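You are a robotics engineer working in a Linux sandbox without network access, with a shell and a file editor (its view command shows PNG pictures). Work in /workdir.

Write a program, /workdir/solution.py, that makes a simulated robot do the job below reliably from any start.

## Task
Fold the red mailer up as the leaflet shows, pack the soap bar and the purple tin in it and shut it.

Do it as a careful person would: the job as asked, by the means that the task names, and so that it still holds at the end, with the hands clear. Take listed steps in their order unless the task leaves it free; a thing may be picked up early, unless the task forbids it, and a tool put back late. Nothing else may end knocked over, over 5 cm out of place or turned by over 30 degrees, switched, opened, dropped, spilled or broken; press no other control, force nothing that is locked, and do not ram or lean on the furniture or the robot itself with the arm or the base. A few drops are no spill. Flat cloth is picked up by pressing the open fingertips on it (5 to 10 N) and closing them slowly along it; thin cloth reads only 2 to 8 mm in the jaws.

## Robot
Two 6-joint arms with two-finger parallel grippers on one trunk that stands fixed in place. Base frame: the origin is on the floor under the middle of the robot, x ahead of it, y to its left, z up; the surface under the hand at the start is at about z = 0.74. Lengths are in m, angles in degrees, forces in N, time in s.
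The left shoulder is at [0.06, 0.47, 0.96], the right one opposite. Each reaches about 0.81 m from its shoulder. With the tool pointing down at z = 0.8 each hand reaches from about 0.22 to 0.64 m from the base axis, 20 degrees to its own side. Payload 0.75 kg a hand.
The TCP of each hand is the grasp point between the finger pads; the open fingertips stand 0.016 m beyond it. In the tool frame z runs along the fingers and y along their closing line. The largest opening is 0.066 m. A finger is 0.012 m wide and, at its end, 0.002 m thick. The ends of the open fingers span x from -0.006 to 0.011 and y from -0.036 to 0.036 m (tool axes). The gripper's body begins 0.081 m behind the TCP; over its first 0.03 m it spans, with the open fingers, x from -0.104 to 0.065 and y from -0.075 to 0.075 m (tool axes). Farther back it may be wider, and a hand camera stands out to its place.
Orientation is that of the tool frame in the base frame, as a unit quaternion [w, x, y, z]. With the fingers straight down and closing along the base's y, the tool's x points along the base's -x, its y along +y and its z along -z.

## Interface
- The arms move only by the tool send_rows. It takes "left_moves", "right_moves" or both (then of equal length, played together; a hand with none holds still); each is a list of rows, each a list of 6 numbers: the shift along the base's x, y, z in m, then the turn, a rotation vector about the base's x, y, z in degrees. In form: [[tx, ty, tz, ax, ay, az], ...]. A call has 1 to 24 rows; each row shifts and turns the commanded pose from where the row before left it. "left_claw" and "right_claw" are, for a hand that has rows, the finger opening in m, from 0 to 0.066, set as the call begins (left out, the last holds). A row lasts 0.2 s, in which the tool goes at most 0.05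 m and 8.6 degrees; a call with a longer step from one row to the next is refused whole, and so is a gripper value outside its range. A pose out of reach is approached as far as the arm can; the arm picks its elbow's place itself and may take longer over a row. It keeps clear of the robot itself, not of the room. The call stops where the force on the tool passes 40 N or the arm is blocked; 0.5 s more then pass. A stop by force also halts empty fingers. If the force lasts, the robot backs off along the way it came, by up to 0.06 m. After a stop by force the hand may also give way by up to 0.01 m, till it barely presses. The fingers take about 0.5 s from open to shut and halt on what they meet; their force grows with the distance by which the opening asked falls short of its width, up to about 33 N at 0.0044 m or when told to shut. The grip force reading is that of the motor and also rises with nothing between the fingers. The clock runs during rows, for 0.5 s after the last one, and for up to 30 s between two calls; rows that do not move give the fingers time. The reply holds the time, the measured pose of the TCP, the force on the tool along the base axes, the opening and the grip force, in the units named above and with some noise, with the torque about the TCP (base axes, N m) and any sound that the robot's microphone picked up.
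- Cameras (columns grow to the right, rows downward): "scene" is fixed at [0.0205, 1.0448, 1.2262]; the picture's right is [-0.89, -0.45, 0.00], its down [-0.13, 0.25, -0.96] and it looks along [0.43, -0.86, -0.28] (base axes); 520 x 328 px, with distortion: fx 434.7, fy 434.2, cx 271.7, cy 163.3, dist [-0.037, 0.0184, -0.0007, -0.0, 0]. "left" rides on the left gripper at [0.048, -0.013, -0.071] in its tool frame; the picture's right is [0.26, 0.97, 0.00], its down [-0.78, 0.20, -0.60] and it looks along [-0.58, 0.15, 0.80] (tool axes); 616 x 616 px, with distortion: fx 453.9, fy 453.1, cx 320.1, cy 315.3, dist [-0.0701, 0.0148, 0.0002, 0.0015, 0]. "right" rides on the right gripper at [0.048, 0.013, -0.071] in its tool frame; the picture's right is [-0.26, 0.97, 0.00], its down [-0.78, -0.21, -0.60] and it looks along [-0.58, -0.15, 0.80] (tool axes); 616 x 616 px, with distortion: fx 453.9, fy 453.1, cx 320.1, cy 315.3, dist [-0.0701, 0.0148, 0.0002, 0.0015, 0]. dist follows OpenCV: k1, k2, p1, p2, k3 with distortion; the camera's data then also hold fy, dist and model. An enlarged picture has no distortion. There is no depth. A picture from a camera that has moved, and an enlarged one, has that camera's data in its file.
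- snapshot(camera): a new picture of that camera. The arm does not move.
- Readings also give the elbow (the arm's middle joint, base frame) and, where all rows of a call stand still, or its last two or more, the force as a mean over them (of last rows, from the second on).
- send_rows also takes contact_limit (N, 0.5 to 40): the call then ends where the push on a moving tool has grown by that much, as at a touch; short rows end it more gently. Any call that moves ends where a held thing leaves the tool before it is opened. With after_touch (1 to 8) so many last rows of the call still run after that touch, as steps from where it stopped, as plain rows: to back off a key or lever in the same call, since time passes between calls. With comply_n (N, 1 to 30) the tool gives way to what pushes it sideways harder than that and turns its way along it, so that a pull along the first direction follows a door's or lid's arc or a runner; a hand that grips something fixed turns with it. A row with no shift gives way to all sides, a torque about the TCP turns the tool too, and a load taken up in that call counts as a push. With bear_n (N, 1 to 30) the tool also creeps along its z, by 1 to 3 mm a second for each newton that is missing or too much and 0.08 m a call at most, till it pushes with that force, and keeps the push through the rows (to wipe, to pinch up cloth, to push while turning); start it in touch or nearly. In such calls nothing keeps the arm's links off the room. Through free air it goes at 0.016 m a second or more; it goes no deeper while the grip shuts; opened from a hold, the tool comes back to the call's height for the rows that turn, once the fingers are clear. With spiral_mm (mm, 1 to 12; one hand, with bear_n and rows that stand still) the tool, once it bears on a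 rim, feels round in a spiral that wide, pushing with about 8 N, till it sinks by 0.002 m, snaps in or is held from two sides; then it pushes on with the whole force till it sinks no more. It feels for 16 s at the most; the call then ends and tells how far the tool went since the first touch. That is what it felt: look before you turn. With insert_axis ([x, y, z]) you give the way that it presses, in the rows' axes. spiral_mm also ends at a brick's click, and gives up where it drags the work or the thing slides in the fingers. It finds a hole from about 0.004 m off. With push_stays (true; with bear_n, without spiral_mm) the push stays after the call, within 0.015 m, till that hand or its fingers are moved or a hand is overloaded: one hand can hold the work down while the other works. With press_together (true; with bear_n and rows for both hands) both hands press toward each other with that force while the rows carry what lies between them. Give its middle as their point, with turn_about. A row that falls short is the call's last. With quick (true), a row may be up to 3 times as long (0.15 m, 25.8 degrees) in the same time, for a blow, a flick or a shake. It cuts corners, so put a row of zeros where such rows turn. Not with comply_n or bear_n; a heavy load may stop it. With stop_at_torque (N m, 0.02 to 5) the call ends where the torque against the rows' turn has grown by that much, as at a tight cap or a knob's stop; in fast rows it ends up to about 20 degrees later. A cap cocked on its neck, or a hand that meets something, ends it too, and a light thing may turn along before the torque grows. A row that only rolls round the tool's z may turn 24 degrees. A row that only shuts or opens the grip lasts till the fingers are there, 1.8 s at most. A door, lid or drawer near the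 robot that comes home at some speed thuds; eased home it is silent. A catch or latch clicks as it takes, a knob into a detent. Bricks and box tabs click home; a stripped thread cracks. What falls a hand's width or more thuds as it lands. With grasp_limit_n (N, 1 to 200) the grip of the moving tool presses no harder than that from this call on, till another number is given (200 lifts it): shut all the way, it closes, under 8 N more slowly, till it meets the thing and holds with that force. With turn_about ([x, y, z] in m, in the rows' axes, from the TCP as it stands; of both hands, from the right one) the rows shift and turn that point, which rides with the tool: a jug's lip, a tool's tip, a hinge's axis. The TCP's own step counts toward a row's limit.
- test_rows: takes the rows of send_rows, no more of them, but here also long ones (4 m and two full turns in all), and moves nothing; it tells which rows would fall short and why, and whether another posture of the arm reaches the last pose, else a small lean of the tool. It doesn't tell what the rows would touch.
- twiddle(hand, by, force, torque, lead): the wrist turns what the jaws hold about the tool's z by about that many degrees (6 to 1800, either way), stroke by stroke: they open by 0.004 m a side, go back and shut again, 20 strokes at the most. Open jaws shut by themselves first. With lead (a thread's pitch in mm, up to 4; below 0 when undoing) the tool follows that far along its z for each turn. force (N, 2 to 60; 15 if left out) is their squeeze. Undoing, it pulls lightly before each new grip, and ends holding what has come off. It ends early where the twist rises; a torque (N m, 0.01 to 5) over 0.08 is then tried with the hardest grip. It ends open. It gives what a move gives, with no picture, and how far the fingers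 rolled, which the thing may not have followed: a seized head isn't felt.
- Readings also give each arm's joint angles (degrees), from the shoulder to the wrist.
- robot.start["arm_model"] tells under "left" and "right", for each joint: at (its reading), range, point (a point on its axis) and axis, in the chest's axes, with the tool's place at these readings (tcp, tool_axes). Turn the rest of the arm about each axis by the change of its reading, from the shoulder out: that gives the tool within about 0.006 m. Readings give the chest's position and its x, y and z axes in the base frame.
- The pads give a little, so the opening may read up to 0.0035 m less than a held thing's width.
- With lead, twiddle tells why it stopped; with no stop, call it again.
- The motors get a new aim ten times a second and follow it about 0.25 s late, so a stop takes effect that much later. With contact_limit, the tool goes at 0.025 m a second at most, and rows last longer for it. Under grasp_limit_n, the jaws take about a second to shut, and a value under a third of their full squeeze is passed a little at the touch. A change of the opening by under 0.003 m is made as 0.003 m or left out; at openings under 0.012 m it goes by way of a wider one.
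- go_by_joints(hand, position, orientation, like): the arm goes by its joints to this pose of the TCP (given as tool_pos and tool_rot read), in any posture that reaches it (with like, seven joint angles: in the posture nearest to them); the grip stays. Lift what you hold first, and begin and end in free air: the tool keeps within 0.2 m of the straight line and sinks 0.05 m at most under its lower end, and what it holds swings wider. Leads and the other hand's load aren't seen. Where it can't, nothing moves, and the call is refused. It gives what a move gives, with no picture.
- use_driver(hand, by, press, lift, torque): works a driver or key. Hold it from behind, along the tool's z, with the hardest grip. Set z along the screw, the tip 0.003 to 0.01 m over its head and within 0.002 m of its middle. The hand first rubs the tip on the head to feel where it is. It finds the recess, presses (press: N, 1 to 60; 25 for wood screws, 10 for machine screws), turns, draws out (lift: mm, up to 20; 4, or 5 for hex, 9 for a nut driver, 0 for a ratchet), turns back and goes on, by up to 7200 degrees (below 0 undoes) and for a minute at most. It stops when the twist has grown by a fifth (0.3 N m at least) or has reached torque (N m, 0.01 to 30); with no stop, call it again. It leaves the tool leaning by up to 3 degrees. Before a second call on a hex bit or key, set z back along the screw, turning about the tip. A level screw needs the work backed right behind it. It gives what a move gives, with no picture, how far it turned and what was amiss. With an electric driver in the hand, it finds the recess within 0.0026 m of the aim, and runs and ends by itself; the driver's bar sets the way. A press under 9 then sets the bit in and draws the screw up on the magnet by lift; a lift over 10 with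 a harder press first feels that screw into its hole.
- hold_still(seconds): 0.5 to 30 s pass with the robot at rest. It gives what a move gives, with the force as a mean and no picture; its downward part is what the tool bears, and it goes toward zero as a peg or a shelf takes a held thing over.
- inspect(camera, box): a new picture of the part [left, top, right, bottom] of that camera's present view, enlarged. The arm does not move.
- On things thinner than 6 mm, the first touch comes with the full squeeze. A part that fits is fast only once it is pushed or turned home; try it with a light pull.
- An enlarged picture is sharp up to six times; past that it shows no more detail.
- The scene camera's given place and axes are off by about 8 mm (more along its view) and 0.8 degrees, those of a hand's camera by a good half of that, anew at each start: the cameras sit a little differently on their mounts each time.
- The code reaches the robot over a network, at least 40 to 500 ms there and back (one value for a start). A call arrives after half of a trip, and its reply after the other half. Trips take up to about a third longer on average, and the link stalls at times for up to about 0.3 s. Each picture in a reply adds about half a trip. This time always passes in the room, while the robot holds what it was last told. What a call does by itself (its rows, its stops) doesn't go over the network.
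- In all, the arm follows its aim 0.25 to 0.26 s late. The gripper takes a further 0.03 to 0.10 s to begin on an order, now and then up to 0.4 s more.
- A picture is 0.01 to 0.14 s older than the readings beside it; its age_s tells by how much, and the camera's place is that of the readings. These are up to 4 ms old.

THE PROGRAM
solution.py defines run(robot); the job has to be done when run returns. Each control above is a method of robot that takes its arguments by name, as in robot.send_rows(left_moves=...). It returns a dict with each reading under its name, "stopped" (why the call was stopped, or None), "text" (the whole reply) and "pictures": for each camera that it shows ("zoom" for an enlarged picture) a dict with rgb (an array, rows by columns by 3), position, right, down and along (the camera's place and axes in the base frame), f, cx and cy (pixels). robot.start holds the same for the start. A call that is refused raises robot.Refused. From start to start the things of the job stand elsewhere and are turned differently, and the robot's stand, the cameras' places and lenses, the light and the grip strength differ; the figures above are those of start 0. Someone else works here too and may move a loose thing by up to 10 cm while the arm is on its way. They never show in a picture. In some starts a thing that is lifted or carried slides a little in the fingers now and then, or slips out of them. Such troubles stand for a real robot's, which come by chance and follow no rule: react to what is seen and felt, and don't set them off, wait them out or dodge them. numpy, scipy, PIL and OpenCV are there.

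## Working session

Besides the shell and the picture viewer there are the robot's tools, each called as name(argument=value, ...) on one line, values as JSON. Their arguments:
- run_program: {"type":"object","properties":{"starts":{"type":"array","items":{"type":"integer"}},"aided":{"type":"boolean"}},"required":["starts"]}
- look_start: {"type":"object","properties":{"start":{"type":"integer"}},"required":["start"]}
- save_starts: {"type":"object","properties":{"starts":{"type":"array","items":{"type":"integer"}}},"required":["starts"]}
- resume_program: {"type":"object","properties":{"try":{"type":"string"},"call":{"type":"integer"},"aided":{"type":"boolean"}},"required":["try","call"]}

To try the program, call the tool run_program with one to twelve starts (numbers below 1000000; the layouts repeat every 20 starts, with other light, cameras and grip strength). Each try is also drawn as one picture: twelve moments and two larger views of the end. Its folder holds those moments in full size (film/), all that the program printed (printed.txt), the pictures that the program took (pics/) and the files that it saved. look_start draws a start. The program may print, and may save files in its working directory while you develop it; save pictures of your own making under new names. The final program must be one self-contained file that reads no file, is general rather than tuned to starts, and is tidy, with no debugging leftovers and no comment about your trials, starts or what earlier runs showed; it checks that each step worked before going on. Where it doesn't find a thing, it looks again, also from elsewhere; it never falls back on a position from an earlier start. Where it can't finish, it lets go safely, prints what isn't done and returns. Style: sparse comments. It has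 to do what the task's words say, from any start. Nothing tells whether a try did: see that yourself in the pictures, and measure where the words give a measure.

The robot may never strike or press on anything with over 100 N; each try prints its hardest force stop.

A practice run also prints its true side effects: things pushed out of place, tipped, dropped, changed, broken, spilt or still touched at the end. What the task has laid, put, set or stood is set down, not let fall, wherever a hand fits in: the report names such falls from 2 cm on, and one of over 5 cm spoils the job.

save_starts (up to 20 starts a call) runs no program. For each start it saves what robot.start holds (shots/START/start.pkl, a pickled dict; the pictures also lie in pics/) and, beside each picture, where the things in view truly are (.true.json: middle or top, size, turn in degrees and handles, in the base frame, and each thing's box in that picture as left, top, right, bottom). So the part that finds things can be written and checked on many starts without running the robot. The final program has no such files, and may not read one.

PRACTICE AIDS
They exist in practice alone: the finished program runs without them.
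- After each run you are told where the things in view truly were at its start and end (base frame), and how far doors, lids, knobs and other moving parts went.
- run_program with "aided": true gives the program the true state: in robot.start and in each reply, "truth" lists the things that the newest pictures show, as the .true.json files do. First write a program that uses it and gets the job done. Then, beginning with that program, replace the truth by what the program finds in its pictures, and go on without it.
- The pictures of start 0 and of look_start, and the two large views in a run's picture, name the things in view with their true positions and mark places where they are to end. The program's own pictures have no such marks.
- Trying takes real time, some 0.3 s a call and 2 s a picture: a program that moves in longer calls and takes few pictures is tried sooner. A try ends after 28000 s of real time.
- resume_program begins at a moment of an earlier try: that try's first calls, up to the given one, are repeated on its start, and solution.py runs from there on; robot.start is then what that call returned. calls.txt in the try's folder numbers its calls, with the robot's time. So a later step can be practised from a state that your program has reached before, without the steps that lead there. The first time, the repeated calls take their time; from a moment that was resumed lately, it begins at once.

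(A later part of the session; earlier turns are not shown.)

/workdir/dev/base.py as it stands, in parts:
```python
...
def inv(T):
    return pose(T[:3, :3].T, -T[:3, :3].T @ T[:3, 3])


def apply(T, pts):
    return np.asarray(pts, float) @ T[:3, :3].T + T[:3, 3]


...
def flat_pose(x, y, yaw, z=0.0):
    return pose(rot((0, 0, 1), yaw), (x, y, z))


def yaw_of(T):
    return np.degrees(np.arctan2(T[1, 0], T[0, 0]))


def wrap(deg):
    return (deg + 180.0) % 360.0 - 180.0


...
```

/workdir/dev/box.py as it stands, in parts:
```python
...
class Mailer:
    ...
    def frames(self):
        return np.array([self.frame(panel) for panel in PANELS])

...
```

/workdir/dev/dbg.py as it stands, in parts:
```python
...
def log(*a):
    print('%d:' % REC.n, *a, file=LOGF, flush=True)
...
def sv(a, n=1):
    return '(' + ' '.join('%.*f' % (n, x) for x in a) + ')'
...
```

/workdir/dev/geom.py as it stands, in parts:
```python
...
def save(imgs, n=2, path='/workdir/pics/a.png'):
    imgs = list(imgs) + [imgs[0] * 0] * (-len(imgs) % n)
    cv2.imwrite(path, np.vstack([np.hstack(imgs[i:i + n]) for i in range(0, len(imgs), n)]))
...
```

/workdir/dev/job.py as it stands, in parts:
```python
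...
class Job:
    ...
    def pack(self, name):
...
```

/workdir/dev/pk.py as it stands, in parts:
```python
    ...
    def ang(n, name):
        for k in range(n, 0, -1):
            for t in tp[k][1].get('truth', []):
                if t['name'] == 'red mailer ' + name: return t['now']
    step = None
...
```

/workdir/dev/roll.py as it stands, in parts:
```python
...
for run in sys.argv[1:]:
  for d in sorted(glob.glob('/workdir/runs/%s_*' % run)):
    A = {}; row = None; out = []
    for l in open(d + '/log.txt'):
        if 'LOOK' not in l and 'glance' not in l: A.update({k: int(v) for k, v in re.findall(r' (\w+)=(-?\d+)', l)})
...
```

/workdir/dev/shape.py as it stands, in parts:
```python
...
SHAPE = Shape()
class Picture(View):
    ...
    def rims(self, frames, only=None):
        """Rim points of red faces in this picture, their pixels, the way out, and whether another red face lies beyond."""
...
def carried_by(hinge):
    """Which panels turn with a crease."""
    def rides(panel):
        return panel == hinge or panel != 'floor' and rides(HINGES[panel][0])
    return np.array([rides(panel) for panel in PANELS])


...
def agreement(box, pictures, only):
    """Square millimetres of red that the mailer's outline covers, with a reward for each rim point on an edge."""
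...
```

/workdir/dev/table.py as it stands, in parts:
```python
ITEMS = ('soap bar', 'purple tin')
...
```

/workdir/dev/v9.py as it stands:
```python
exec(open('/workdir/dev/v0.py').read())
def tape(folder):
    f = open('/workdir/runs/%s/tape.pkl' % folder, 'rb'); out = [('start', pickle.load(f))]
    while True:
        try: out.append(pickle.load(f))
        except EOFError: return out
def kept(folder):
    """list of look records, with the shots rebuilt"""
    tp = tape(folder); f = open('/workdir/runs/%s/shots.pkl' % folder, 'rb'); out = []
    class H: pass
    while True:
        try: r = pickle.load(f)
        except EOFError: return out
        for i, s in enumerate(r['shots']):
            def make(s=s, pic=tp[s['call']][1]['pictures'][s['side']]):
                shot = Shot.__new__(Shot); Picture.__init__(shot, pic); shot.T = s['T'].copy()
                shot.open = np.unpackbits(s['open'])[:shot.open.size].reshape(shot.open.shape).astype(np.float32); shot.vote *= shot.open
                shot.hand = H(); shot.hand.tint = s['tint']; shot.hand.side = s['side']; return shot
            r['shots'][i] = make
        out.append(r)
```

```bash
cd /workdir; cat dev/v0.py | head -30; cat > /tmp/t6.py <<'EOF'
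exec(open('/workdir/dev/v9.py').read())
ims = []
for f, n in (('055_start11', 622), ('055_start7', None)):
    K = kept(f)
    r = next(r for r in K if (r['n'] == n if n else r['stage'] == 'fold the right wing' and r['angle']['right wing'] > 80))
    box = Mailer(r['place']); box.angle.update(r['angle']); s = r['shots'][0]()
    for a in (50, 92):
        box.angle['right wing'] = a
        im = s.rgb.copy(); ids, px, way, backed = s.rims(box.frames(), None)
        for p, b in zip(px, backed): cv2.circle(im, (int(p[0]), int(p[1])), 1, (255, 255, 0) if b else (0, 255, 0), -1)
        ims.append(im[:400, 100:560])
    only = carried_by('right wing')[SHAPE.panel]
    out = []
    for box.angle['right wing'] in range(40, 112, 6): out.append(round(agreement(box, [s], only)))
    print(np.array(out) - max(out))
from PIL import Image
Image.fromarray(np.vstack([np.hstack(ims[:2]), np.hstack(ims[2:])])).save('/workdir/pics/a.png')
EOF
python3 /tmp/t6.py
```

```text
import sys, pickle, time, glob
sys.path.insert(0,'/workdir/dev'); from mont import mont
for f in 'base cam hand box shape eyes table'.split(): exec(open('/workdir/dev/%s.py' % f).read())
class _R: n=0
REC=_R()
import os; _d=os.getcwd(); os.chdir('/tmp'); exec(open('/workdir/dev/dbg.py').read()); os.chdir(_d)
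def frames_of(box): return np.array([box.frame(n) for n in PANELS])
def overlay(pic, frames, reach=3, z=1):
    im = cv2.resize(np.ascontiguousarray(pic.rgb[..., ::-1]), None, fx=z, fy=z, interpolation=cv2.INTER_CUBIC)
    ids, px, way, backed = pic.rims(frames)
    if len(ids):
        off, ok = pic.edges(px, way, backed, reach)
        for p, w, b, k in zip(px, way, backed, ok):
            cv2.circle(im, tuple(np.round(((p + .5) * z - .5) * 16).astype(int)), 16, ((0, 255, 255) if k else (255, 0, 0)) if b else (0, 255, 0) if k else (255, 0, 255), -1, shift=4)
    return im
def fingers(width, margin):
    h = width * 500
    for s in (1, -1):
        yield np.array([(x + np.sign(x) * margin, s * (h + y + m), z) for xs, ys, z in (((-4, 9), (0, 2.5), 16.5 + margin), ((-19, 23), (4, 23), -30), ((-25, 28), (6, 27), -60)) for x in xs for y, m in zip(ys, (-margin, margin))]) / 1000

def load(st, keep=None):
    start, out = pickle.load(open(glob.glob('runs/05*_start%d/views.pkl'%st)[0],'rb'))
    H={s:Hand(start,s) for s in SIDES}; shots=[]
    for i,r in enumerate(out[:-1]):
        if keep and i//2 not in keep: continue
        h=H[r['side']]; h.q,h.read=r['q'],r['read']; shots.append(Shot(r['pic'],h))
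    box=Mailer(flat_pose(.37,0,0,.74)); search(box,shots[:2]+[Picture(out[-1]['pic'])],.2,180)
    good=calibrate(box,shots,list(H.values()))
    T={t['name']:t for r in out for t in r['truth']}
    return box,shots,good,H,T
[  -3    0  -99 -198 -164 -205 -237 -143 -227 -350 -556 -662]
[-163 -202 -230 -285 -310 -237    0 -390 -233 -371 -574 -773]
```

View /workdir/pics/a.png

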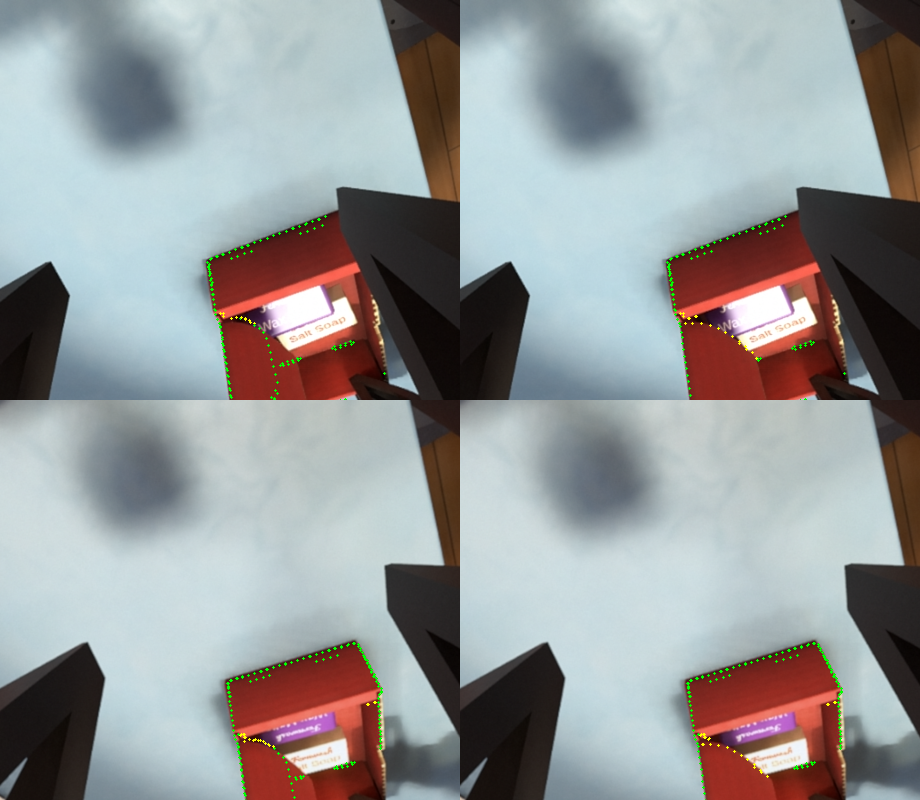

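```bash
cd /workdir; F() { sed -E 's/ +$//; s/box \(-?[0-2] -?[0-2]\) -?[01]\.[0-9] ?//' | cut -c1-${W:-125}; }; awk '/STEP pack the soap/{p=1} /STEP crease the tuck/{p=0} p' runs/055_start11/log.txt | grep -vE 'glance|====|: go ' | F; cat > dev/pack.py <<'EOF'
# pack.py RUN...: what lies_inside saw, and the truth in the box frame after packing
exec(open('/workdir/dev/v9.py').read())
for run in sys.argv[1:]:
  for d in sorted(glob.glob('/workdir/runs/%s_*' % run)):
    L = [l.strip() for l in open(d + '/log.txt') if ': inside' in l]
    if not L: continue
    n = int(L[-1].split(':')[0]); T = {}
    for name, r in tape(d.split('/')[-1])[:n + 4]: T.update({t['name']: t for t in r.get('truth', [])})
    m = T['red mailer']; B = flat_pose(*m['centre'][:2], m['yaw'] + 90, .74)
    print(d[-11:], [re.sub(r'\.\d+|inside |np.float64|[\'\[\]]', '', l) for l in L], 'TRUE', [sv(apply(inv(B), np.array(T[k]['centre'])) * 1000, 0) + '%.0f t%.0f' % (wrap(2 * (T[k]['yaw'] - yaw_of(B))) / 2, T[k].get('tilt', 0)) for k in ITEMS])
EOF
python3 dev/pack.py 054 055
```

```text
500: STEP pack the soap bar
502: grasp 5 (np.float64(0.6769798902387162), 0.175, <<run_path>.Hand object at 0x7ff9ef78ee40>, 1, 17, -7)
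507: item soap bar was (0.618 0.236 0.740) 22 seen (0.619 0.235 0.740) 22 true (0.618 0.238 0.740) 22
509: item soap bar was (0.619 0.235 0.740) 22 seen (0.619 0.235 0.740) 22 true (0.618 0.238 0.740) 22
510: astride | l (223 262 7) e(0 -0 -0) F(-7 2 3) w58.6 box (11 9) -8.1 lI=99 lW=-1
512: held | l (215 262 22) e(-1 1 -4) F(6 -3 -3) w42.4 box (11 9) -8.1
513: carried | l (-12 27 78) e(-1 -0 -2) F(-2 4 0) w41.6 box (12 9) -8.3
520: low | l (4 27 18) e(-1 -0 2) F(1 -2 4) w41.3 box (8 13) -7.5
521: down | l (5 27 11) e(-0 0 1) F(1 -2 10) w41.3 box (9 13) -7.6
523: off | l (-26 29 101) e(-2 2 -5) F(3 -4 -1) w50.5 box (6 16) -6.4
525: inside soap bar ('(-0.6 28.5)', np.float64(0.36672333003670626))
528: LOOK 0.80 (0.373 0.019) -14.3 err (-0 -2) 1.0
534: clamp | l (-26 85 44) e(1 -0 -0) F(-2 3 9) w8.4 lI=100
538: LOOK 0.84 (0.366 0.002) -8.2 err (-0 -2) 0.6
538: STEP pack the purple tin
540: grasp 6 (np.float64(0.574424716837689), 0.0, <<run_path>.Hand object at 0x7ff9eeeeda90>, 1, 17, 0)
544: item purple tin was (0.632 -0.250 0.740) 0 seen (0.633 -0.251 0.740) 1 true (0.634 -0.251 0.740) 1
549: item purple tin was (0.633 -0.251 0.740) 1 seen (0.633 -0.252 0.740) 2 true (0.634 -0.251 0.740) 1
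553: astride | r (300 -213 7) e(-1 -0 0) F(1 -1 -1) w58.1 box (0 -3) 1.0 lI=99
555: held | r (293 -214 26) e(-1 -1 -1) F(5 2 -2) w41.3 box (0 -3) 1.0
556: carried | r (-11 -27 80) e(0 -0 -0) F(-2 -4 -1) w41.3 box (-0 -3) 0.5
561: low | r (4 -24 27) e(-1 3 11) F(-5 -5 9) w41.3 box (-0 -3) 0.5
562: down | r (6 -22 22) e(1 5 12) F(-1 -2 16) w41.6 box (-0 -3) 0.5
564: off | r (-27 -28 107) e(-3 -1 1) F(-0 -0 -2) w49.4 
566: inside purple tin ('(7.1 -26.6)', np.float64(3.547574951082042))
569: LOOK 0.82 (0.367 0.002) -8.3 err (-1 -1) 1.0
054_start15 ['659: soap bar ((3 28), (-179))', '758: purple tin None', '761: purple tin None', '861: purple tin None', '864: purple tin None', '956: purple tin None', '959: purple tin None'] TRUE ['(3 30 12)-1 t0', '(270 -271 9)37 t0']
054_start17 ['632: soap bar ((5 26), (179))', '663: purple tin ((4 -32), (-1))'] TRUE ['(8 28 12)-1 t0', '(7 -31 12)-1 t0']
/054_start3 ['644: soap bar ((2 32), (0))', '744: purple tin None', '747: purple tin None', '847: purple tin None', '850: purple tin None', '950: purple tin None', '953: purple tin None'] TRUE ['(4 31 12)0 t0', '(267 -269 9)38 t0']
/054_start8 ['679: soap bar ((3 29), (0))', '710: purple tin None'] TRUE ['(2 29 12)0 t0', '(6 -26 12)0 t0']
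055_start11 ['525: soap bar ((-0 28), (0))', '566: purple tin ((7 -26), (3))'] TRUE ['(-8 12 12)6 t0', '(9 -27 21)3 t29']
055_start12 ['638: soap bar None', '665: purple tin ((4 -26), (-178))'] TRUE ['(1 31 12)1 t0', '(7 -24 12)-1 t0']
055_start13 ['527: soap bar ((4 27), (179))', '560: purple tin ((3 -26), (-179))'] TRUE ['(-0 30 12)1 t0', '(7 -26 12)0 t0']
/055_start5 ['609: soap bar ((6 25), (178))', '635: purple tin ((3 -27), (179))'] TRUE ['(8 28 12)-1 t0', '(7 -29 12)0 t0']
/055_start7 ['537: soap bar ((3 29), (179))', '568: purple tin ((4 -27), (179))'] TRUE ['(4 32 12)0 t0', '(9 -28 12)-1 t0']
```

```bash
cd /workdir; wc -l dev/{base,cam,hand,box,shape,eyes,table,dbg,job,x1,rec}.py; cat dev/job.py
```

```text
   117 dev/base.py
    36 dev/cam.py
   242 dev/hand.py
    43 dev/box.py
   287 dev/shape.py
   170 dev/eyes.py
   105 dev/table.py
   102 dev/dbg.py
   948 dev/job.py
    20 dev/x1.py
    36 dev/rec.py
  2106 total


def finger(R, way, opening=OPEN):
    """Place along the closing line of the finger that lies toward `way`."""
    return np.sign(R[:, 1] @ way) * opening / 2


def heel(R, way=UP):
    """How far a fingertip's corner stands out from its middle, along `way`."""
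    return 0.0065 * abs(R[:, 0] @ way) + 0.002 * abs(R[:, 1] @ way)


def astride(a, b, along, look):
    """Pose and opening that put the fingertips at `a` and `b`, pointing about `along`."""
    y = unit(b - a)
    z = unit(along - y * (along @ y))
    x = np.cross(y, z)
    return at_tip(aim(z, x * np.sign(x @ look)), (a + b) / 2), np.linalg.norm(b - a)


def turned(keys, t):
    """Orientation at `t` between the (t, R) pairs of `keys`."""
    s = np.interp(t, [k[0] for k in keys], np.arange(len(keys)))
    i = min(int(s), len(keys) - 2)
    return blend(pose(keys[i][1]), pose(keys[i + 1][1]), s - i)[:3, :3]


# Views of the flat blank for the left hand (mirrored for the right): fingertip, lean toward, tilt, look toward.
ROUND = [((0.30, 0.27, 1.00), -60, 0, -60), ((0.33, 0.22, 0.99), 0, 0, 10), ((0.40, 0.16, 0.84), -110, 35, 30),
         ((0.38, 0.20, 0.85), -90, 45, 0), ((0.30, 0.15, 0.83), 0, 8, -25), ((0.36, 0.19, 0.82), -80, 25, -75),
         ((0.38, 0.17, 0.87), 90, 15, -90), ((0.47, 0.17, 0.85), -90, 30, -140), ((0.45, 0.13, 0.85), 0, 18, -175),
         ((0.44, 0.17, 0.90), -90, 40, -150), ((0.40, 0.20, 0.92), -90, 0, -90), ((0.34, 0.25, 0.93), -90, 14, -75)]
ASLANT, PARKED = ROUND[-3], ROUND[-1]
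# Spots on the blank, clear of its creases and slots, where a fingertip can slide it.
SPOTS = ([('floor', u, v) for u in (-28, 0, 28) for v in (-50, 0, 50)]
         + [(wall, u, v) for wall, u in (('front', -81), ('back', 81), ('lid', 135), ('lid', 185), ('tuck', 237)) for v in (-50, 0, 50)]
         + [(side + wall, u, s * v) for side, s in (('left', 1), ('right', -1)) for wall, v in ((' outer', 120), (' inner', 180)) for u in (-25, 0, 25)])
SKIN = np.vstack([lattice(spans, 25) for spans in BODY])


def stance(hand, tip, toward, tilt, look):
    s = hand.sign
    return at_tip(aim(leaning(s * toward, tilt), heading(s * look)), np.array(tip) * (1, s, 1))


def drawn_back(T, far):
    return shifted(T, -T[:3, 2] * far)


def grasp_pose(place, end, pitch, roll=0):
    """Pose with the fingers across a thing lying at `place`, leaning toward one of its ends."""
    length = place[:3, 0] * end
    return at_tip(rot(length, roll) @ aim(length * np.tan(np.radians(pitch)) - UP, -length), place[:3, 3] + UP * 0.007)


class Job:
    def __init__(self, robot):
        self.robot = robot
        self.arms = Arms(robot)
        self.left, self.right = self.arms.hands
        self.box = Mailer(flat_pose(0.37, 0, 0, TABLE))
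        self.table = None
        self.holder, self.held_at, self.loose = None, None, {}
        self.peak = {'front': 148.0, 'back': 149.0}
        self.packed, self.tries = {}, 0

    def go(self, paths, **how):
        self.arms.move(paths, free=True, **how)
        show(self, 'go', list(paths))
        self.arms.settle(list(paths))

    def travel(self, paths, **how):
        paths = {h: h.route(p if isinstance(p, list) else [p]) for h, p in paths.items()}
        self.arms.move(paths, free=True, **dict(dict(speed=0.22), **how))

    def other(self, hand):
        return self.right if hand is self.left else self.left

    def park(self, *hands):
        away = [h for h in hands or self.arms.hands if np.abs(gap(h.goal, stance(h, *PARKED))).max() > 0.002]
        if away:
            self.travel({h: stance(h, *PARKED) for h in away}, grip={h: OPEN for h in away}, rest=1)

    def shots(self, *hands):
        shots = [Shot(self.robot.snapshot(camera=h.side)['pictures'][h.side], h) for h in hands or self.arms.hands]
        for shot in shots:
            for part in self.other(shot.hand).parts():
                shot.hide(part)
        keep(self, shots)
        return shots

    def survey(self):
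        """Look at the flat blank from all round, calibrate both arms on it and map the table."""
        box, hands = self.box, self.arms.hands
        self.travel({h: pose(aim(-UP, heading(-h.sign * 45)), (0.3, h.sign * 0.33, 1.0)) for h in hands}, speed=0.15)
        for _ in range(3):
            shots = []
            for view in ROUND:
                self.travel({h: stance(h, *view) for h in hands}, rest=1)
                shots += self.shots()
            box.place = flat_pose(0.37, 0, 0, TABLE)
            search(box, shots[:2] + [Picture(self.robot.snapshot(camera='scene')['pictures']['scene'])], 0.2, 180)
            good = calibrate(box, shots, hands)
            for h in hands:
                h.goal = h.chain.frames(h.q_goal + h.offset)[0]
                learn_tint(box, shots, h)
            log('good views', [sum(shot.hand is h for shot in good) for h in hands], self.left.offset, self.right.offset)
            if all(sum(shot.hand is h for shot in good) >= 6 for h in hands) and self.in_place(shots[-2:]):
                self.table = Table(box, shots)
                if all(place is not None for place in self.table.items.values()):
                    return
        raise Trouble('the mailer, the soap bar and the tin were not all found')

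    def in_place(self, shots):
        """Whether the mailer is still about where it was last seen; if so, its place is brought up to date."""
        box, was = self.box, self.box.place
        share = refine(box, shots, (16, 10, 6, 4), place=0.004)[1]
        judge(self, share, 'glance')
        if share > 0.35 and np.linalg.norm(gap(was, box.place) / (1, 1, 1, 1, 1, 10)) < 0.009:
            return True
        box.place = was
        return False

    def look(self):
        """See where the mailer lies and how its creases stand, with the hands that are free."""
        hands = [h for h in self.arms.hands if h is not self.holder]
        shots = []
        if 'front' in self.loose and self.box.angle['front'] > 60 > self.box.angle['back'] * 6:
            self.travel({h: stance(h, *ASLANT) for h in hands}, grip={h: OPEN for h in hands}, rest=1)
            shots = self.shots(*hands)
        self.park(*hands)
        share = track(self.box, shots + self.shots(*hands), self.loose)
        judge(self, share)

    def clearance(self, T, fingers=()):
        """How far the gripper at this pose stays from the mailer and from what stands on the table."""
        points = apply(T, np.vstack([SKIN, *fingers]))
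        return min(SHAPE.distance(self.box.frames(), points), self.table.headroom(points), points[:len(SKIN), 2].min() - TABLE)

    def comfort(self, hand, grasp):
        """How well a grasp suits the arm and the room there is; below zero it will not do."""
        ease = hand.ease(grasp)
        if ease < 3:
            return -1.0
        room = min(self.clearance(T, finger_hulls(0.056, 0)) for T in (grasp, drawn_back(grasp, 0.05), drawn_back(grasp, 0.1)))
        return min((min(ease, hand.ease(drawn_back(grasp, 0.1))) - 3) / 20, (room - 0.003) / 0.025, 1.0)

    def best_grasp(self, place, hands, pitches):
        options = [(self.comfort(hand, grasp_pose(place, end, pitch, roll)), abs(roll) / 40 + abs(pitch - 17) / 30, hand, end, pitch, roll)
                   for hand in hands for end in (1, -1) for pitch in pitches for roll in range(-21, 22, 7)]
        options = [option for option in options if option[0] > 0]
        log('grasp', len(options), options and max(options, key=lambda o: o[0] - o[1]))
        return max(options, key=lambda o: o[0] - o[1])[2:] if options else None

    def find(self, name):
        """Look for a thing that is not where it was, from one side of the table and then from further round."""
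        for view in ROUND[:2] + [((0.42, 0.27, 0.98), 0, 15, 20), ((0.36, 0.27, 1.0), 0, 5, 170)]:
            self.travel({h: stance(h, *view) for h in self.arms.hands}, grip={h: OPEN for h in self.arms.hands}, rest=1)
            place = find_item(self.shots(), name, self.table.free(self.box))
            if place is not None:
                self.table.items[name] = place
                return self.park()
        raise Trouble('the %s was not found' % name)

    def close_in(self, hand, name, end, pitch, roll, sure):
        """Bring the open fingers astride a thing, looking on the way; False if it is not, or does not stay, where it was."""
        items = self.table.items
        for far, within in ((0.055, 0.012), (0.025, 0.005)):
            was = items[name]
            self.go({hand: drawn_back(grasp_pose(was, end, pitch, roll), far)}, grip={hand: 0.058})
            seen = find_item(self.shots(hand), name, self.table.free(self.box) & item_patch(was, 0.05))
            checked(self, name, seen)
            if seen is None and sure:
                continue
            items[name] = seen if seen is None or seen[:3, 0] @ was[:3, 0] > 0 else seen @ flat_pose(0, 0, 180)
            if seen is None or np.abs(gap(was, items[name]) / (1, 1, 1, 1, 1, 18)).max() > within:
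                return False
        self.go({hand: grasp_pose(items[name], end, pitch, roll)}, speed=0.06)
        note(self, 'astride', True)
        return hand.miss()[2] < 0.009

    def pick(self, name, pitches):
        """Take a thing across its width; returns the hand and its pitch, or None where no such grasp fits."""
        arms, items = self.arms, self.table.items
        self.let_go()
        last = None
        for _ in range(6):
            if items[name] is None:
                self.find(name)
            sure, last = last is not None and np.linalg.norm(gap(last, items[name])[:3]) < 0.006, items[name]
            choice = self.best_grasp(items[name], arms.hands, pitches)
            if choice is None:
                return None
            hand, end, pitch, roll = choice
            self.park(self.other(hand))
            above = drawn_back(grasp_pose(items[name], end, pitch, roll), 0.1)
            self.travel({hand: above}, grip={hand: 0.058})
            if self.close_in(hand, name, end, pitch, roll, sure):
                arms.move({}, grip={hand: 0}, rest=5, grasp_limit_n=18)
                self.travel({hand: drawn_back(hand.goal, 0.02)}, speed=0.08)
                note(self, 'held')
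                if self.holds(hand):
                    return hand, pitch
                arms.move({}, grip={hand: OPEN}, rest=2, grasp_limit_n=200)
            self.travel({hand: above})
        raise Trouble('the %s could not be picked up' % name)

    def holds(self, hand):
        return 0.037 < hand.width < 0.048

    def set_down(self, hand, down):
        """Lower the thing in the hand until it bears, let go of it and draw back; False if it was lost before."""
        self.go({hand: drawn_back(down, 0.025)})
        if self.holds(hand):
            self.go({hand: shifted(down, UP * 0.006)}, speed=0.06)
            note(self, 'low', True)
            self.arms.move({hand: down}, push={hand: -UP * 5}, speed=0.03, rest=1)
            note(self, 'down')
        held = self.holds(hand)
        self.arms.move({}, grip={hand: 0.05}, push={hand: (0, 0, 0)}, rest=3, grasp_limit_n=200)
        self.travel({hand: drawn_back(down, 0.1)}, rest=1)
        note(self, 'off', True)
        return held

    def carry(self, hand, name, lane, down):
        """Take the thing in the hand along a lane and set it down; where the lane is blocked, put it back."""
        home, lane = drawn_back(hand.goal, -0.02), [hand.goal] + lane
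        try:
            self.travel({hand: lane[1:]}, speed=0.15)
            note(self, 'carried')
            if self.holds(hand) and self.set_down(hand, down):
                return
        except Stopped:
            if self.holds(hand) and hand.opening == 0:
                nearest = np.argmin([np.linalg.norm(T[:3, 3] - hand.goal[:3, 3]) for T in lane])
                self.travel({hand: lane[nearest::-1]}, speed=0.1)
                self.set_down(hand, home)
            raise
        self.table.items[name] = None
        raise Trouble('the %s slipped out of the fingers' % name)

    def set_aside(self, name, needed):
        """Put a thing where it is out of the way and easy to take."""
        table = self.table
        taken = self.pick(name, (17, 5, 30, 42))
        if taken is None:
            raise Trouble('the %s is out of reach' % name)
        hand, pitch = taken
        others = [item_patch(place, 0.03) for other, place in table.items.items() if other != name and place is not None]
        for place in table.resting_places(np.any([needed] + others, 0), hand.sign):
            ease, end = max((min(self.comfort(hand, grasp_pose(place, end, p)) for p in {17, pitch}), end) for end in (1, -1))
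            if ease > 0.3:
                break
        else:
            place, end = table.items[name], np.sign(table.items[name][:3, 0] @ hand.goal[:3, 2])
        down = grasp_pose(place, end, pitch)
        log('aside', name, sv(place[:3, 3], 3), yaw_of(place))
        self.carry(hand, name, [shifted(hand.goal, UP * 0.017), drawn_back(down, 0.038)], down)
        table.items[name] = place

    def slide(self):
        """One stroke of the mailer toward the work place, under two fingertips."""
        box, arms = self.box, self.arms
        way = self.table.way_to_work(box)
        way = way[:1 + (len(way) - 1) // int(abs(wrap(yaw_of(way[-1]) - yaw_of(way[0]))) / 50 + 1)]
        spots = np.array([(u, v, BOARD) for panel, u, v in SPOTS if box.frame(panel)[2, 2] > 0.998])
        tracks = np.array([apply(place, spots / 1000) for place in way])
        tools = {h: aim(leaning(-h.sign * 90, 20), heading(0)) for h in arms.hands}
        knuckles = np.vstack([hull[hull[:, 2] < 0] for hull in finger_hulls(0, 0)] + [SKIN])

        def strain(hand):
            stretch = np.linalg.norm(tracks - 0.22 * tools[hand][:, 2] - hand.chain.point[0], axis=2)
            room = np.array([SHAPE.distance(box.frames(), apply(at_tip(tools[hand], p), knuckles)) for p in tracks[0]])
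            worst = np.max([stretch - 0.53, 0.3 - tracks[..., 0], tracks[..., 0] - 0.48, 0.025 - read_map(self.table.inland, tracks), 0 * stretch], (0, 1))
            return worst + 10 * np.maximum(0.008 - room, 0)
        apart = (tracks[:, :, None, 1] - tracks[:, None, :, 1]).min(0)
        cost = strain(self.left)[:, None] + strain(self.right) + 3 * np.maximum(0.15 - apart, 0) + 0.08 * np.abs(apart - 0.33)
        chosen = dict(zip(arms.hands, np.unravel_index(cost.argmin(), cost.shape)))
        log('slide', [sv(spots[k], 0) for k in chosen.values()], 'cost %.3f' % cost.min(), sv(way[-1][:2, 3], 3), '%.1f' % yaw_of(way[-1]))
        self.hold(self.left, *spots[chosen[self.left], :2], tools[self.left], 17)
        spot = self.spot(*spots[chosen[self.right], :2], tools[self.right])
        self.travel({self.right: drawn_back(spot, 0.08)}, grip={self.right: 0})
< truncated lines 296-683 >
...(np.abs(UP) if t > 2.7 else 1)}, speed=0.05)
            hand.catch_up(0, gain=0.5)
            near(self, 'roll %.1f' % t, hand, 0, t in (1, 2, 3, 4, 5), **{SHORT[k]: a for k, a in angles.items()})
            if t == 3:
                self.let_go()
                self.park(self.other(hand))
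                near(self, 'alone', hand)
        hand.trim = np.zeros(3)
        for opening in (0.022, 0.016, 0.011, 0):
            arms.move({hand: self.jaws(s, (90, 14), (90 - max(opening * 1000, 10), 14))[0]}, grip={hand: opening}, rest=2)
            near(self, 'pinch', hand, 0, opening == 0, **{side[0] + 'T': 90, side[0] + 'I': 90})
        box.angle.update({side + 'outer': 55, side + 'top': 48, side + 'inner': 55})
        for limit in (8, 5, 3):
            arms.move({hand: shifted(hand.goal, -UP * 0.003)}, grip={hand: 0}, push={hand: -UP * 14}, rest=3, grasp_limit_n=limit)
            near(self, 'ease %d' % limit, hand, 0, True)
            if arms.clicks > clicks:
                home = {side + 'outer': 90, side + 'top': 81, side + 'inner': 98, side + 'front ear': 90, side + 'back ear': 90}
                box.angle.update(home)
                box.locked |= set(home)
                break
        self.ease_back(hand, shifted(hand.goal, UP * (hand.miss()[2] + 0.001)))
        arms.move({}, grip={hand: 0.025}, rest=3, grasp_limit_n=200)
        near(self, 'open', hand, 0, True)
        self.travel({hand: [shifted(hand.goal, box.way(0, 0, 0.03)), shifted(hand.goal, box.way(-0.018, 0, 0.07))]})
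        note(self, 'off', True)

    def over_box(self, u, v, w):
        return at_tip(self.box.tool(0, 17, 180), self.box.at(u, v, w))

    def lies_inside(self, hand, name):
        """Look into the box for a thing, and note where it lies."""
        box, s = self.box, hand.sign
        floor = patch(apply(box.place, block(np.array([0.1, 0.15, 0]))))
        self.travel({hand: self.over_box(-22, s * 27, 106)}, grip={hand: OPEN}, rest=1)
        seen = find_item(self.shots(hand), name, floor, TABLE + BOARD / 1000)
        log('inside', name, None if seen is None else (sv((inv(box.place) @ seen)[:2, 3] * 1000), yaw_of(inv(box.place) @ seen)))
        if seen is not None:
            self.packed[name] = inv(box.place) @ seen
        return seen is not None

    def free_slot(self, side):
        """Where on the box's floor the next thing has room, or else on top of the first."""
        if not self.packed:
            return side * 27, 0
        first = next(iter(self.packed.values()))
        across = apply(first, block(ITEM))[:, 1] * 1000
        v = min(across.min() - 33, -27) if first[1, 3] > 0 else max(across.max() + 33, 27)
        return (v, 0) if abs(v) < 44 else (np.clip(first[1, 3] * 1000, -27, 27), ITEM[2] * 1000)

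    def pack(self, name):
        box, items = self.box, self.table.items
        self.let_go()
        if items[name] is None:
            for hand in self.arms.hands:
                self.park()
                if self.lies_inside(hand, name):
                    return
        taken = self.pick(name, (17,))
        if taken is None:
            return self.set_aside(name, self.table.needed(box, [box.place]))
        hand, s = taken[0], taken[0].sign
        v, w = self.free_slot(s)
        lane = [self.over_box(*p) for p in ((-5, s * 265, 44), (-12, s * 165, 46), (-14, s * 128, 80), (-11, v, 80))]
        self.carry(hand, name, [shifted(hand.goal, UP * 0.018)] + lane, self.over_box(5, v, w + BOARD + 7))
        items[name] = None
        if not self.lies_inside(hand, name):
            self.packed[name] = flat_pose(0.005, v / 1000, 0)

    def clamp(self, hand):
        """Hold the box by a finished side wall."""
        if self.holder is hand:
            return
        self.let_go()
        self.park(self.other(hand))

        def spot():
            return at_tip(self.box.tool(0, 18, 180), self.box.at(-27, hand.sign * 85, 44))
        self.travel({hand: drawn_back(spot(), 0.06)}, grip={hand: 0.03})
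        self.confirm(self.other(hand))
        self.go({hand: spot()})
        self.arms.move({}, grip={hand: 0}, rest=3)
        self.arms.move({}, push={hand: -UP * 5})
        self.holder, self.held_at = hand, 'wall'
        note(self, 'clamp')
        self.confirm(self.other(hand))

    def crease(self, hand, flap, spot, axes, peak):
        """Pinch a flap of the lid and twist it about its crease."""
        box, arms = self.box, self.arms
        self.clamp(self.other(hand))

        def place(a):
            angles = {flap: a, 'lid': -a / 18}
            return at_tip(box.frame(flap, angles)[:3, :3] @ axes, box.at(*spot, BOARD / 2, flap, angles))
        self.enter(hand, place(box.angle[flap]), OPEN, 0.06)
        note(self, 'astride', True)
        arms.move({}, grip={hand: 0}, rest=3)
        self.expect = {SHORT[flap]: 1}
        self.swing(hand, place, np.linspace(box.angle[flap], peak, 4))
        arms.wait(8)
        state(self)
        hand.trim = np.zeros(3)
        arms.move({hand: [place(peak * t) for t in (0.85, 0.7, 0.58)]})
        note(self, 'back', **{SHORT[flap]: peak * .58})
        self.release(hand, 0.06)
        note(self, 'off', True)
        box.angle[flap] = 0.58 * peak

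    def crease_tuck(self, hand):
        self.crease(hand, 'tuck', (242, hand.sign * 54), aim(heading(-hand.sign * 106), (-1, 0, 0)), 100)

    def crease_wing(self, hand):
        self.crease(hand, hand.side + ' wing', (176, hand.sign * 107), aim(heading(-hand.sign * 143), (1, 0, 0)), 85)

    def overfold(self, hand, flap, spot, along, look, stops):
        """One finger sweeps a flap of the lid over; past square the other one backs the lid, and they squeeze."""
        box, arms = self.box, self.arms
        self.clamp(self.other(hand))
        lid = box.frame('lid', {'lid': -3})

        def place(a):
            front = box.at(*spot, 0, flap, {flap: a, 'lid': -3})
            depth = apply(inv(lid), front)[2] if a > 92 else 0.038
            return astride(front - lid[:3, 2] * depth, front, lid[:3, :3] @ along, lid[:3, :3] @ look)
        stops = (box.angle[flap] - 32,) + stops
        self.enter(hand, *place(stops[0]), 0.07)
        note(self, 'behind', True)
        for first, last in zip(stops, stops[1:]):
            arms.move({hand: [place(a)[0] for a in np.linspace(first, last, 4)[1:]]}, grip={hand: place(last)[1]}, speed=0.04)
            hand.catch_up(gain=0.6)
            near(self, 'at %d' % last, hand, 0, last in (90, stops[-1]), **{SHORT[flap]: last})
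        arms.wait(10)
        state(self)
        hand.trim = np.zeros(3)
        for a in np.array([0.87, 0.7, 0.5]) * stops[-1]:
            arms.move({hand: place(a)[0]}, grip={hand: place(a)[1]})
            near(self, 'back %d' % a, hand, 0, False, **{SHORT[flap]: max(a, stops[-1] * .6)})
        self.travel({hand: drawn_back(hand.goal, 0.06)})
        note(self, 'off', True)
        box.angle[flap] = 0.615 * stops[-1]

    def fold_tuck(self, hand):
        self.overfold(hand, 'tuck', (251, hand.sign * 24), heading(180 + hand.sign * 34), (0, hand.sign, 0), (65, 90, 108, 125))

    def fold_wing(self, hand):
        self.overfold(hand, hand.side + ' wing', (172, hand.sign * 113), heading(-hand.sign * 102), (1, 0, 0), (65, 90, 110, 130, 143, 152))

    def shut(self):
        box, arms, hand = self.box, self.arms, self.right
        self.let_go()
        self.look()
        stop = at_tip(box.tool(-69, 52, 18), box.at(-68, 44, 41))
        lane = [shifted(stop, box.way(-0.02, 0.08, 0.06)), shifted(stop, box.way(-0.012, 0, 0))]
        self.travel({self.left: lane}, grip={self.left: 0})
        self.go({self.left: stop})

        def place(a, tuck=None, opening=OPEN):
            behind = box.at(np.interp(a, (0, 50), (195, 186)), 8, -1, 'lid', {'lid': a})
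            ahead = behind + box.way(-opening, 0, 0) if tuck is None else box.at(241, 8, -1, 'tuck', {'lid': a, 'tuck': tuck})
            return astride(behind, ahead, box.way(*leaning(90, 19)), box.way(0, 1, 0))
        start = place(box.angle['lid'] - 8)[0]
        self.travel({hand: shifted(start, UP * 0.04)}, grip={hand: OPEN})
        self.go({hand: start})
        note(self, 'behind', True)
        y = finger(start[:3, :3], box.way(1, 0, 0))
        self.expect = {'lid': 1}
        self.swing(hand, lambda a: place(a)[0], (box.angle['lid'] - 8, 15, 32, 42), y)
        goal, opening = place(46, 45)
        hand.trim = np.zeros(3)
        for width in np.linspace(OPEN, opening, 3):
            arms.move({hand: shifted(goal, -goal[:3, 1] * np.sign(y) * (width - opening) / 2)}, grip={hand: width}, speed=0.06)
        near(self, 'astride', hand, 0, True, lid=46)
        for a, tuck in ((47, 70), (48, 90), (50, 108), (62, 108), (73, 106)):
            goal, opening = place(a, tuck)
            arms.move({hand: goal}, grip={hand: opening}, push={hand: -UP * max(a - 50, 0) / 12}, speed=0.04, rest=1)
            hand.catch_up(gain=0.6)
            near(self, 'guide %d' % a, hand, 0, True, lid=a, tuck=max(tuck, 74))
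        y *= opening / OPEN
        arms.move({hand: [at_tip(blend(goal, start, t)[:3, :3], apply(place(73 + 7 * t, None, opening)[0], TIP + (0, y, 0)), y) for t in np.arange(1, 6) / 5]}, speed=0.06)
        near(self, 'upright', hand, y, True, lid=81)
        for a, force in ((87, 6), (92, 12)):
            arms.move({hand: place(a, None, opening)[0]}, push={hand: -UP * force}, speed=0.03, rest=1)
            near(self, 'shut', hand, y, True, lid=a, tuck=90)
        arms.wait(12)
        state(self)
        self.withdraw(hand, UP * 0.03)
        note(self, 'off', True)
        self.park(hand)
        self.travel({self.left: lane[::-1]})
        arms.wait(5)
        note(self, 'later', True)
        box.angle.update({'lid': 91, 'tuck': 88})

    def astray(self, patience):
        """Whether the mailer lies too far from the work place; half folded it is harder to move."""
        off = gap(self.box.place, self.table.work)
        slack = patience * (2.3 if self.box.angle['front'] > 10 and not self.box.locked else 1)
        return np.linalg.norm(off[:3]) > 0.009 * slack or abs(np.degrees(off[5])) > 3.5 * slack

    def plan(self):
        """The steps: what each does, how, the creases it may move and their ranges, and how to tell that it is done."""
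        a, L, R = self.box.angle, self.left, self.right

        def ears(wall):
            return {'%s %s ear' % (side, wall): (-36, 4) for side in SIDES}

        def beyond(crease, angle):
            return lambda: a[crease] > angle * (1 - 0.025 * max(self.tries - 1, 0))
        yield 'raise the front wall', (self.start_front,), {'front': (0, 60)}, beyond('front', 15)
        yield 'fold the front wall', (self.fold_front,), {'front': (10, 100), **ears('front')}, beyond('front', 82.5)
        yield 'raise the right wing', (self.start_wing,), {'right wing': (0, 50)}, beyond('right wing', 18)
        yield 'raise the back wall', (self.lift_back,), {'back': (0, 70), 'right wing': (0, 50)}, beyond('back', 38)
        yield 'fold the back wall', (self.fold_back,), {'back': (30, 100), **ears('back')}, beyond('back', 83.5)
        for hand in (R, L):
            for wall in ('back', 'front'):
                ear = '%s %s ear' % (hand.side, wall)
                yield 'fold the ' + ear, (self.fold_ear, hand, wall), {wall: (56, 100), ear: (-60, 110)}, beyond(ear, 80)
        yield 'stand the front wall', (self.stand_front,), {'front': (60, 96)}, beyond('front', 81)
        yield 'stand the back wall', (self.stand_back,), {'back': (60, 96), 'right wing': (-20, 36)}, lambda: a['back'] > 81 and a['right wing'] < 12
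        for hand in (L, R):
            outer, inner = hand.side + ' outer', hand.side + ' inner'
            yield 'raise the %s flap' % hand.side, (self.start_side, hand), {inner: (0, 50)}, beyond(inner, 12)
            yield 'stand the %s wall' % hand.side, (self.lift_side, hand), {outer: (0, 70), inner: (0, 50)}, beyond(outer, 38)
            yield 'lock the %s wall' % hand.side, (self.roll_side, hand), {outer: (42, 94)}, lambda: outer in self.box.locked
        for name in ITEMS:
            yield 'pack the ' + name, (self.pack, name), {}, lambda: name in self.packed
        yield 'crease the tuck flap', (self.crease_tuck, R), {'tuck': (0, 80)}, beyond('tuck', 45)
        for hand in (R, L):
            wing = hand.side + ' wing'
            yield 'crease the ' + wing, (self.crease_wing, hand), {wing: (-10, 70)}, beyond(wing, 38)
            yield 'fold the ' + wing, (self.fold_wing, hand), {wing: (40, 110)}, beyond(wing, 88)
        yield 'fold the tuck flap', (self.fold_tuck, L), {'tuck': (40, 100)}, beyond('tuck', 69)
        yield 'shut the lid', (self.shut,), {'lid': (0, 96), 'tuck': (50, 100)}, beyond('lid', 86)

    def in_the_way(self):
        if 'right outer' in self.box.locked:
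            return None
        needed = self.table.needed(self.box, self.table.way_to_work(self.box))
        return next(((name, needed) for name, place in self.table.items.items() if place is None or (needed & item_patch(place, -0.004)).any()), None)

    def back_off(self):
        """Let go of whatever the fingers have and draw them back, the hand that holds the mailer last."""
        for hand in sorted(self.arms.hands, key=lambda h: h is self.holder):
            hand.trim = np.zeros(3)
            opening = hand.width if hand.width < 0.001 else min(hand.width + 0.016, OPEN)
            try:
                self.arms.move({}, grip={hand: opening}, push={hand: (0, 0, 0)}, rest=2, grasp_limit_n=200)
                if hand.tip()[2] < 0.9:
                    self.travel({hand: drawn_back(hand.goal, 0.07)}, speed=0.1)
            except (Trouble, self.robot.Refused):
                hand.resume()
        self.holder = None

    def do(self, what, action, loose, done):
        """Try a step until a look shows it done; before each try, see that the mailer is in its place and has room."""
        self.stage = what
        self.tries, patience = 0, 1.0
        for _ in range(20):
            if done() or self.tries == 6:
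                break
            try:
                self.loose, blocked = {}, self.in_the_way()
                if blocked:
                    self.set_aside(*blocked)
                elif self.astray(max(patience - 0.5, min(patience, 1))):
                    patience += 0.25
                    self.drag() if self.box.locked else self.slide()
                else:
                    log('STEP', what, self.tries or '')
                    self.loose, self.tries = loose, self.tries + 1
                    action[0](*action[1:])
            except (Trouble, self.robot.Refused) as trouble:
                log('TROUBLE', trouble)
                if isinstance(trouble, OutOfReach) and self.loose:
                    patience = 0.3
                self.back_off()
            self.look()
        if not done():
            raise Trouble('could not ' + what)
```

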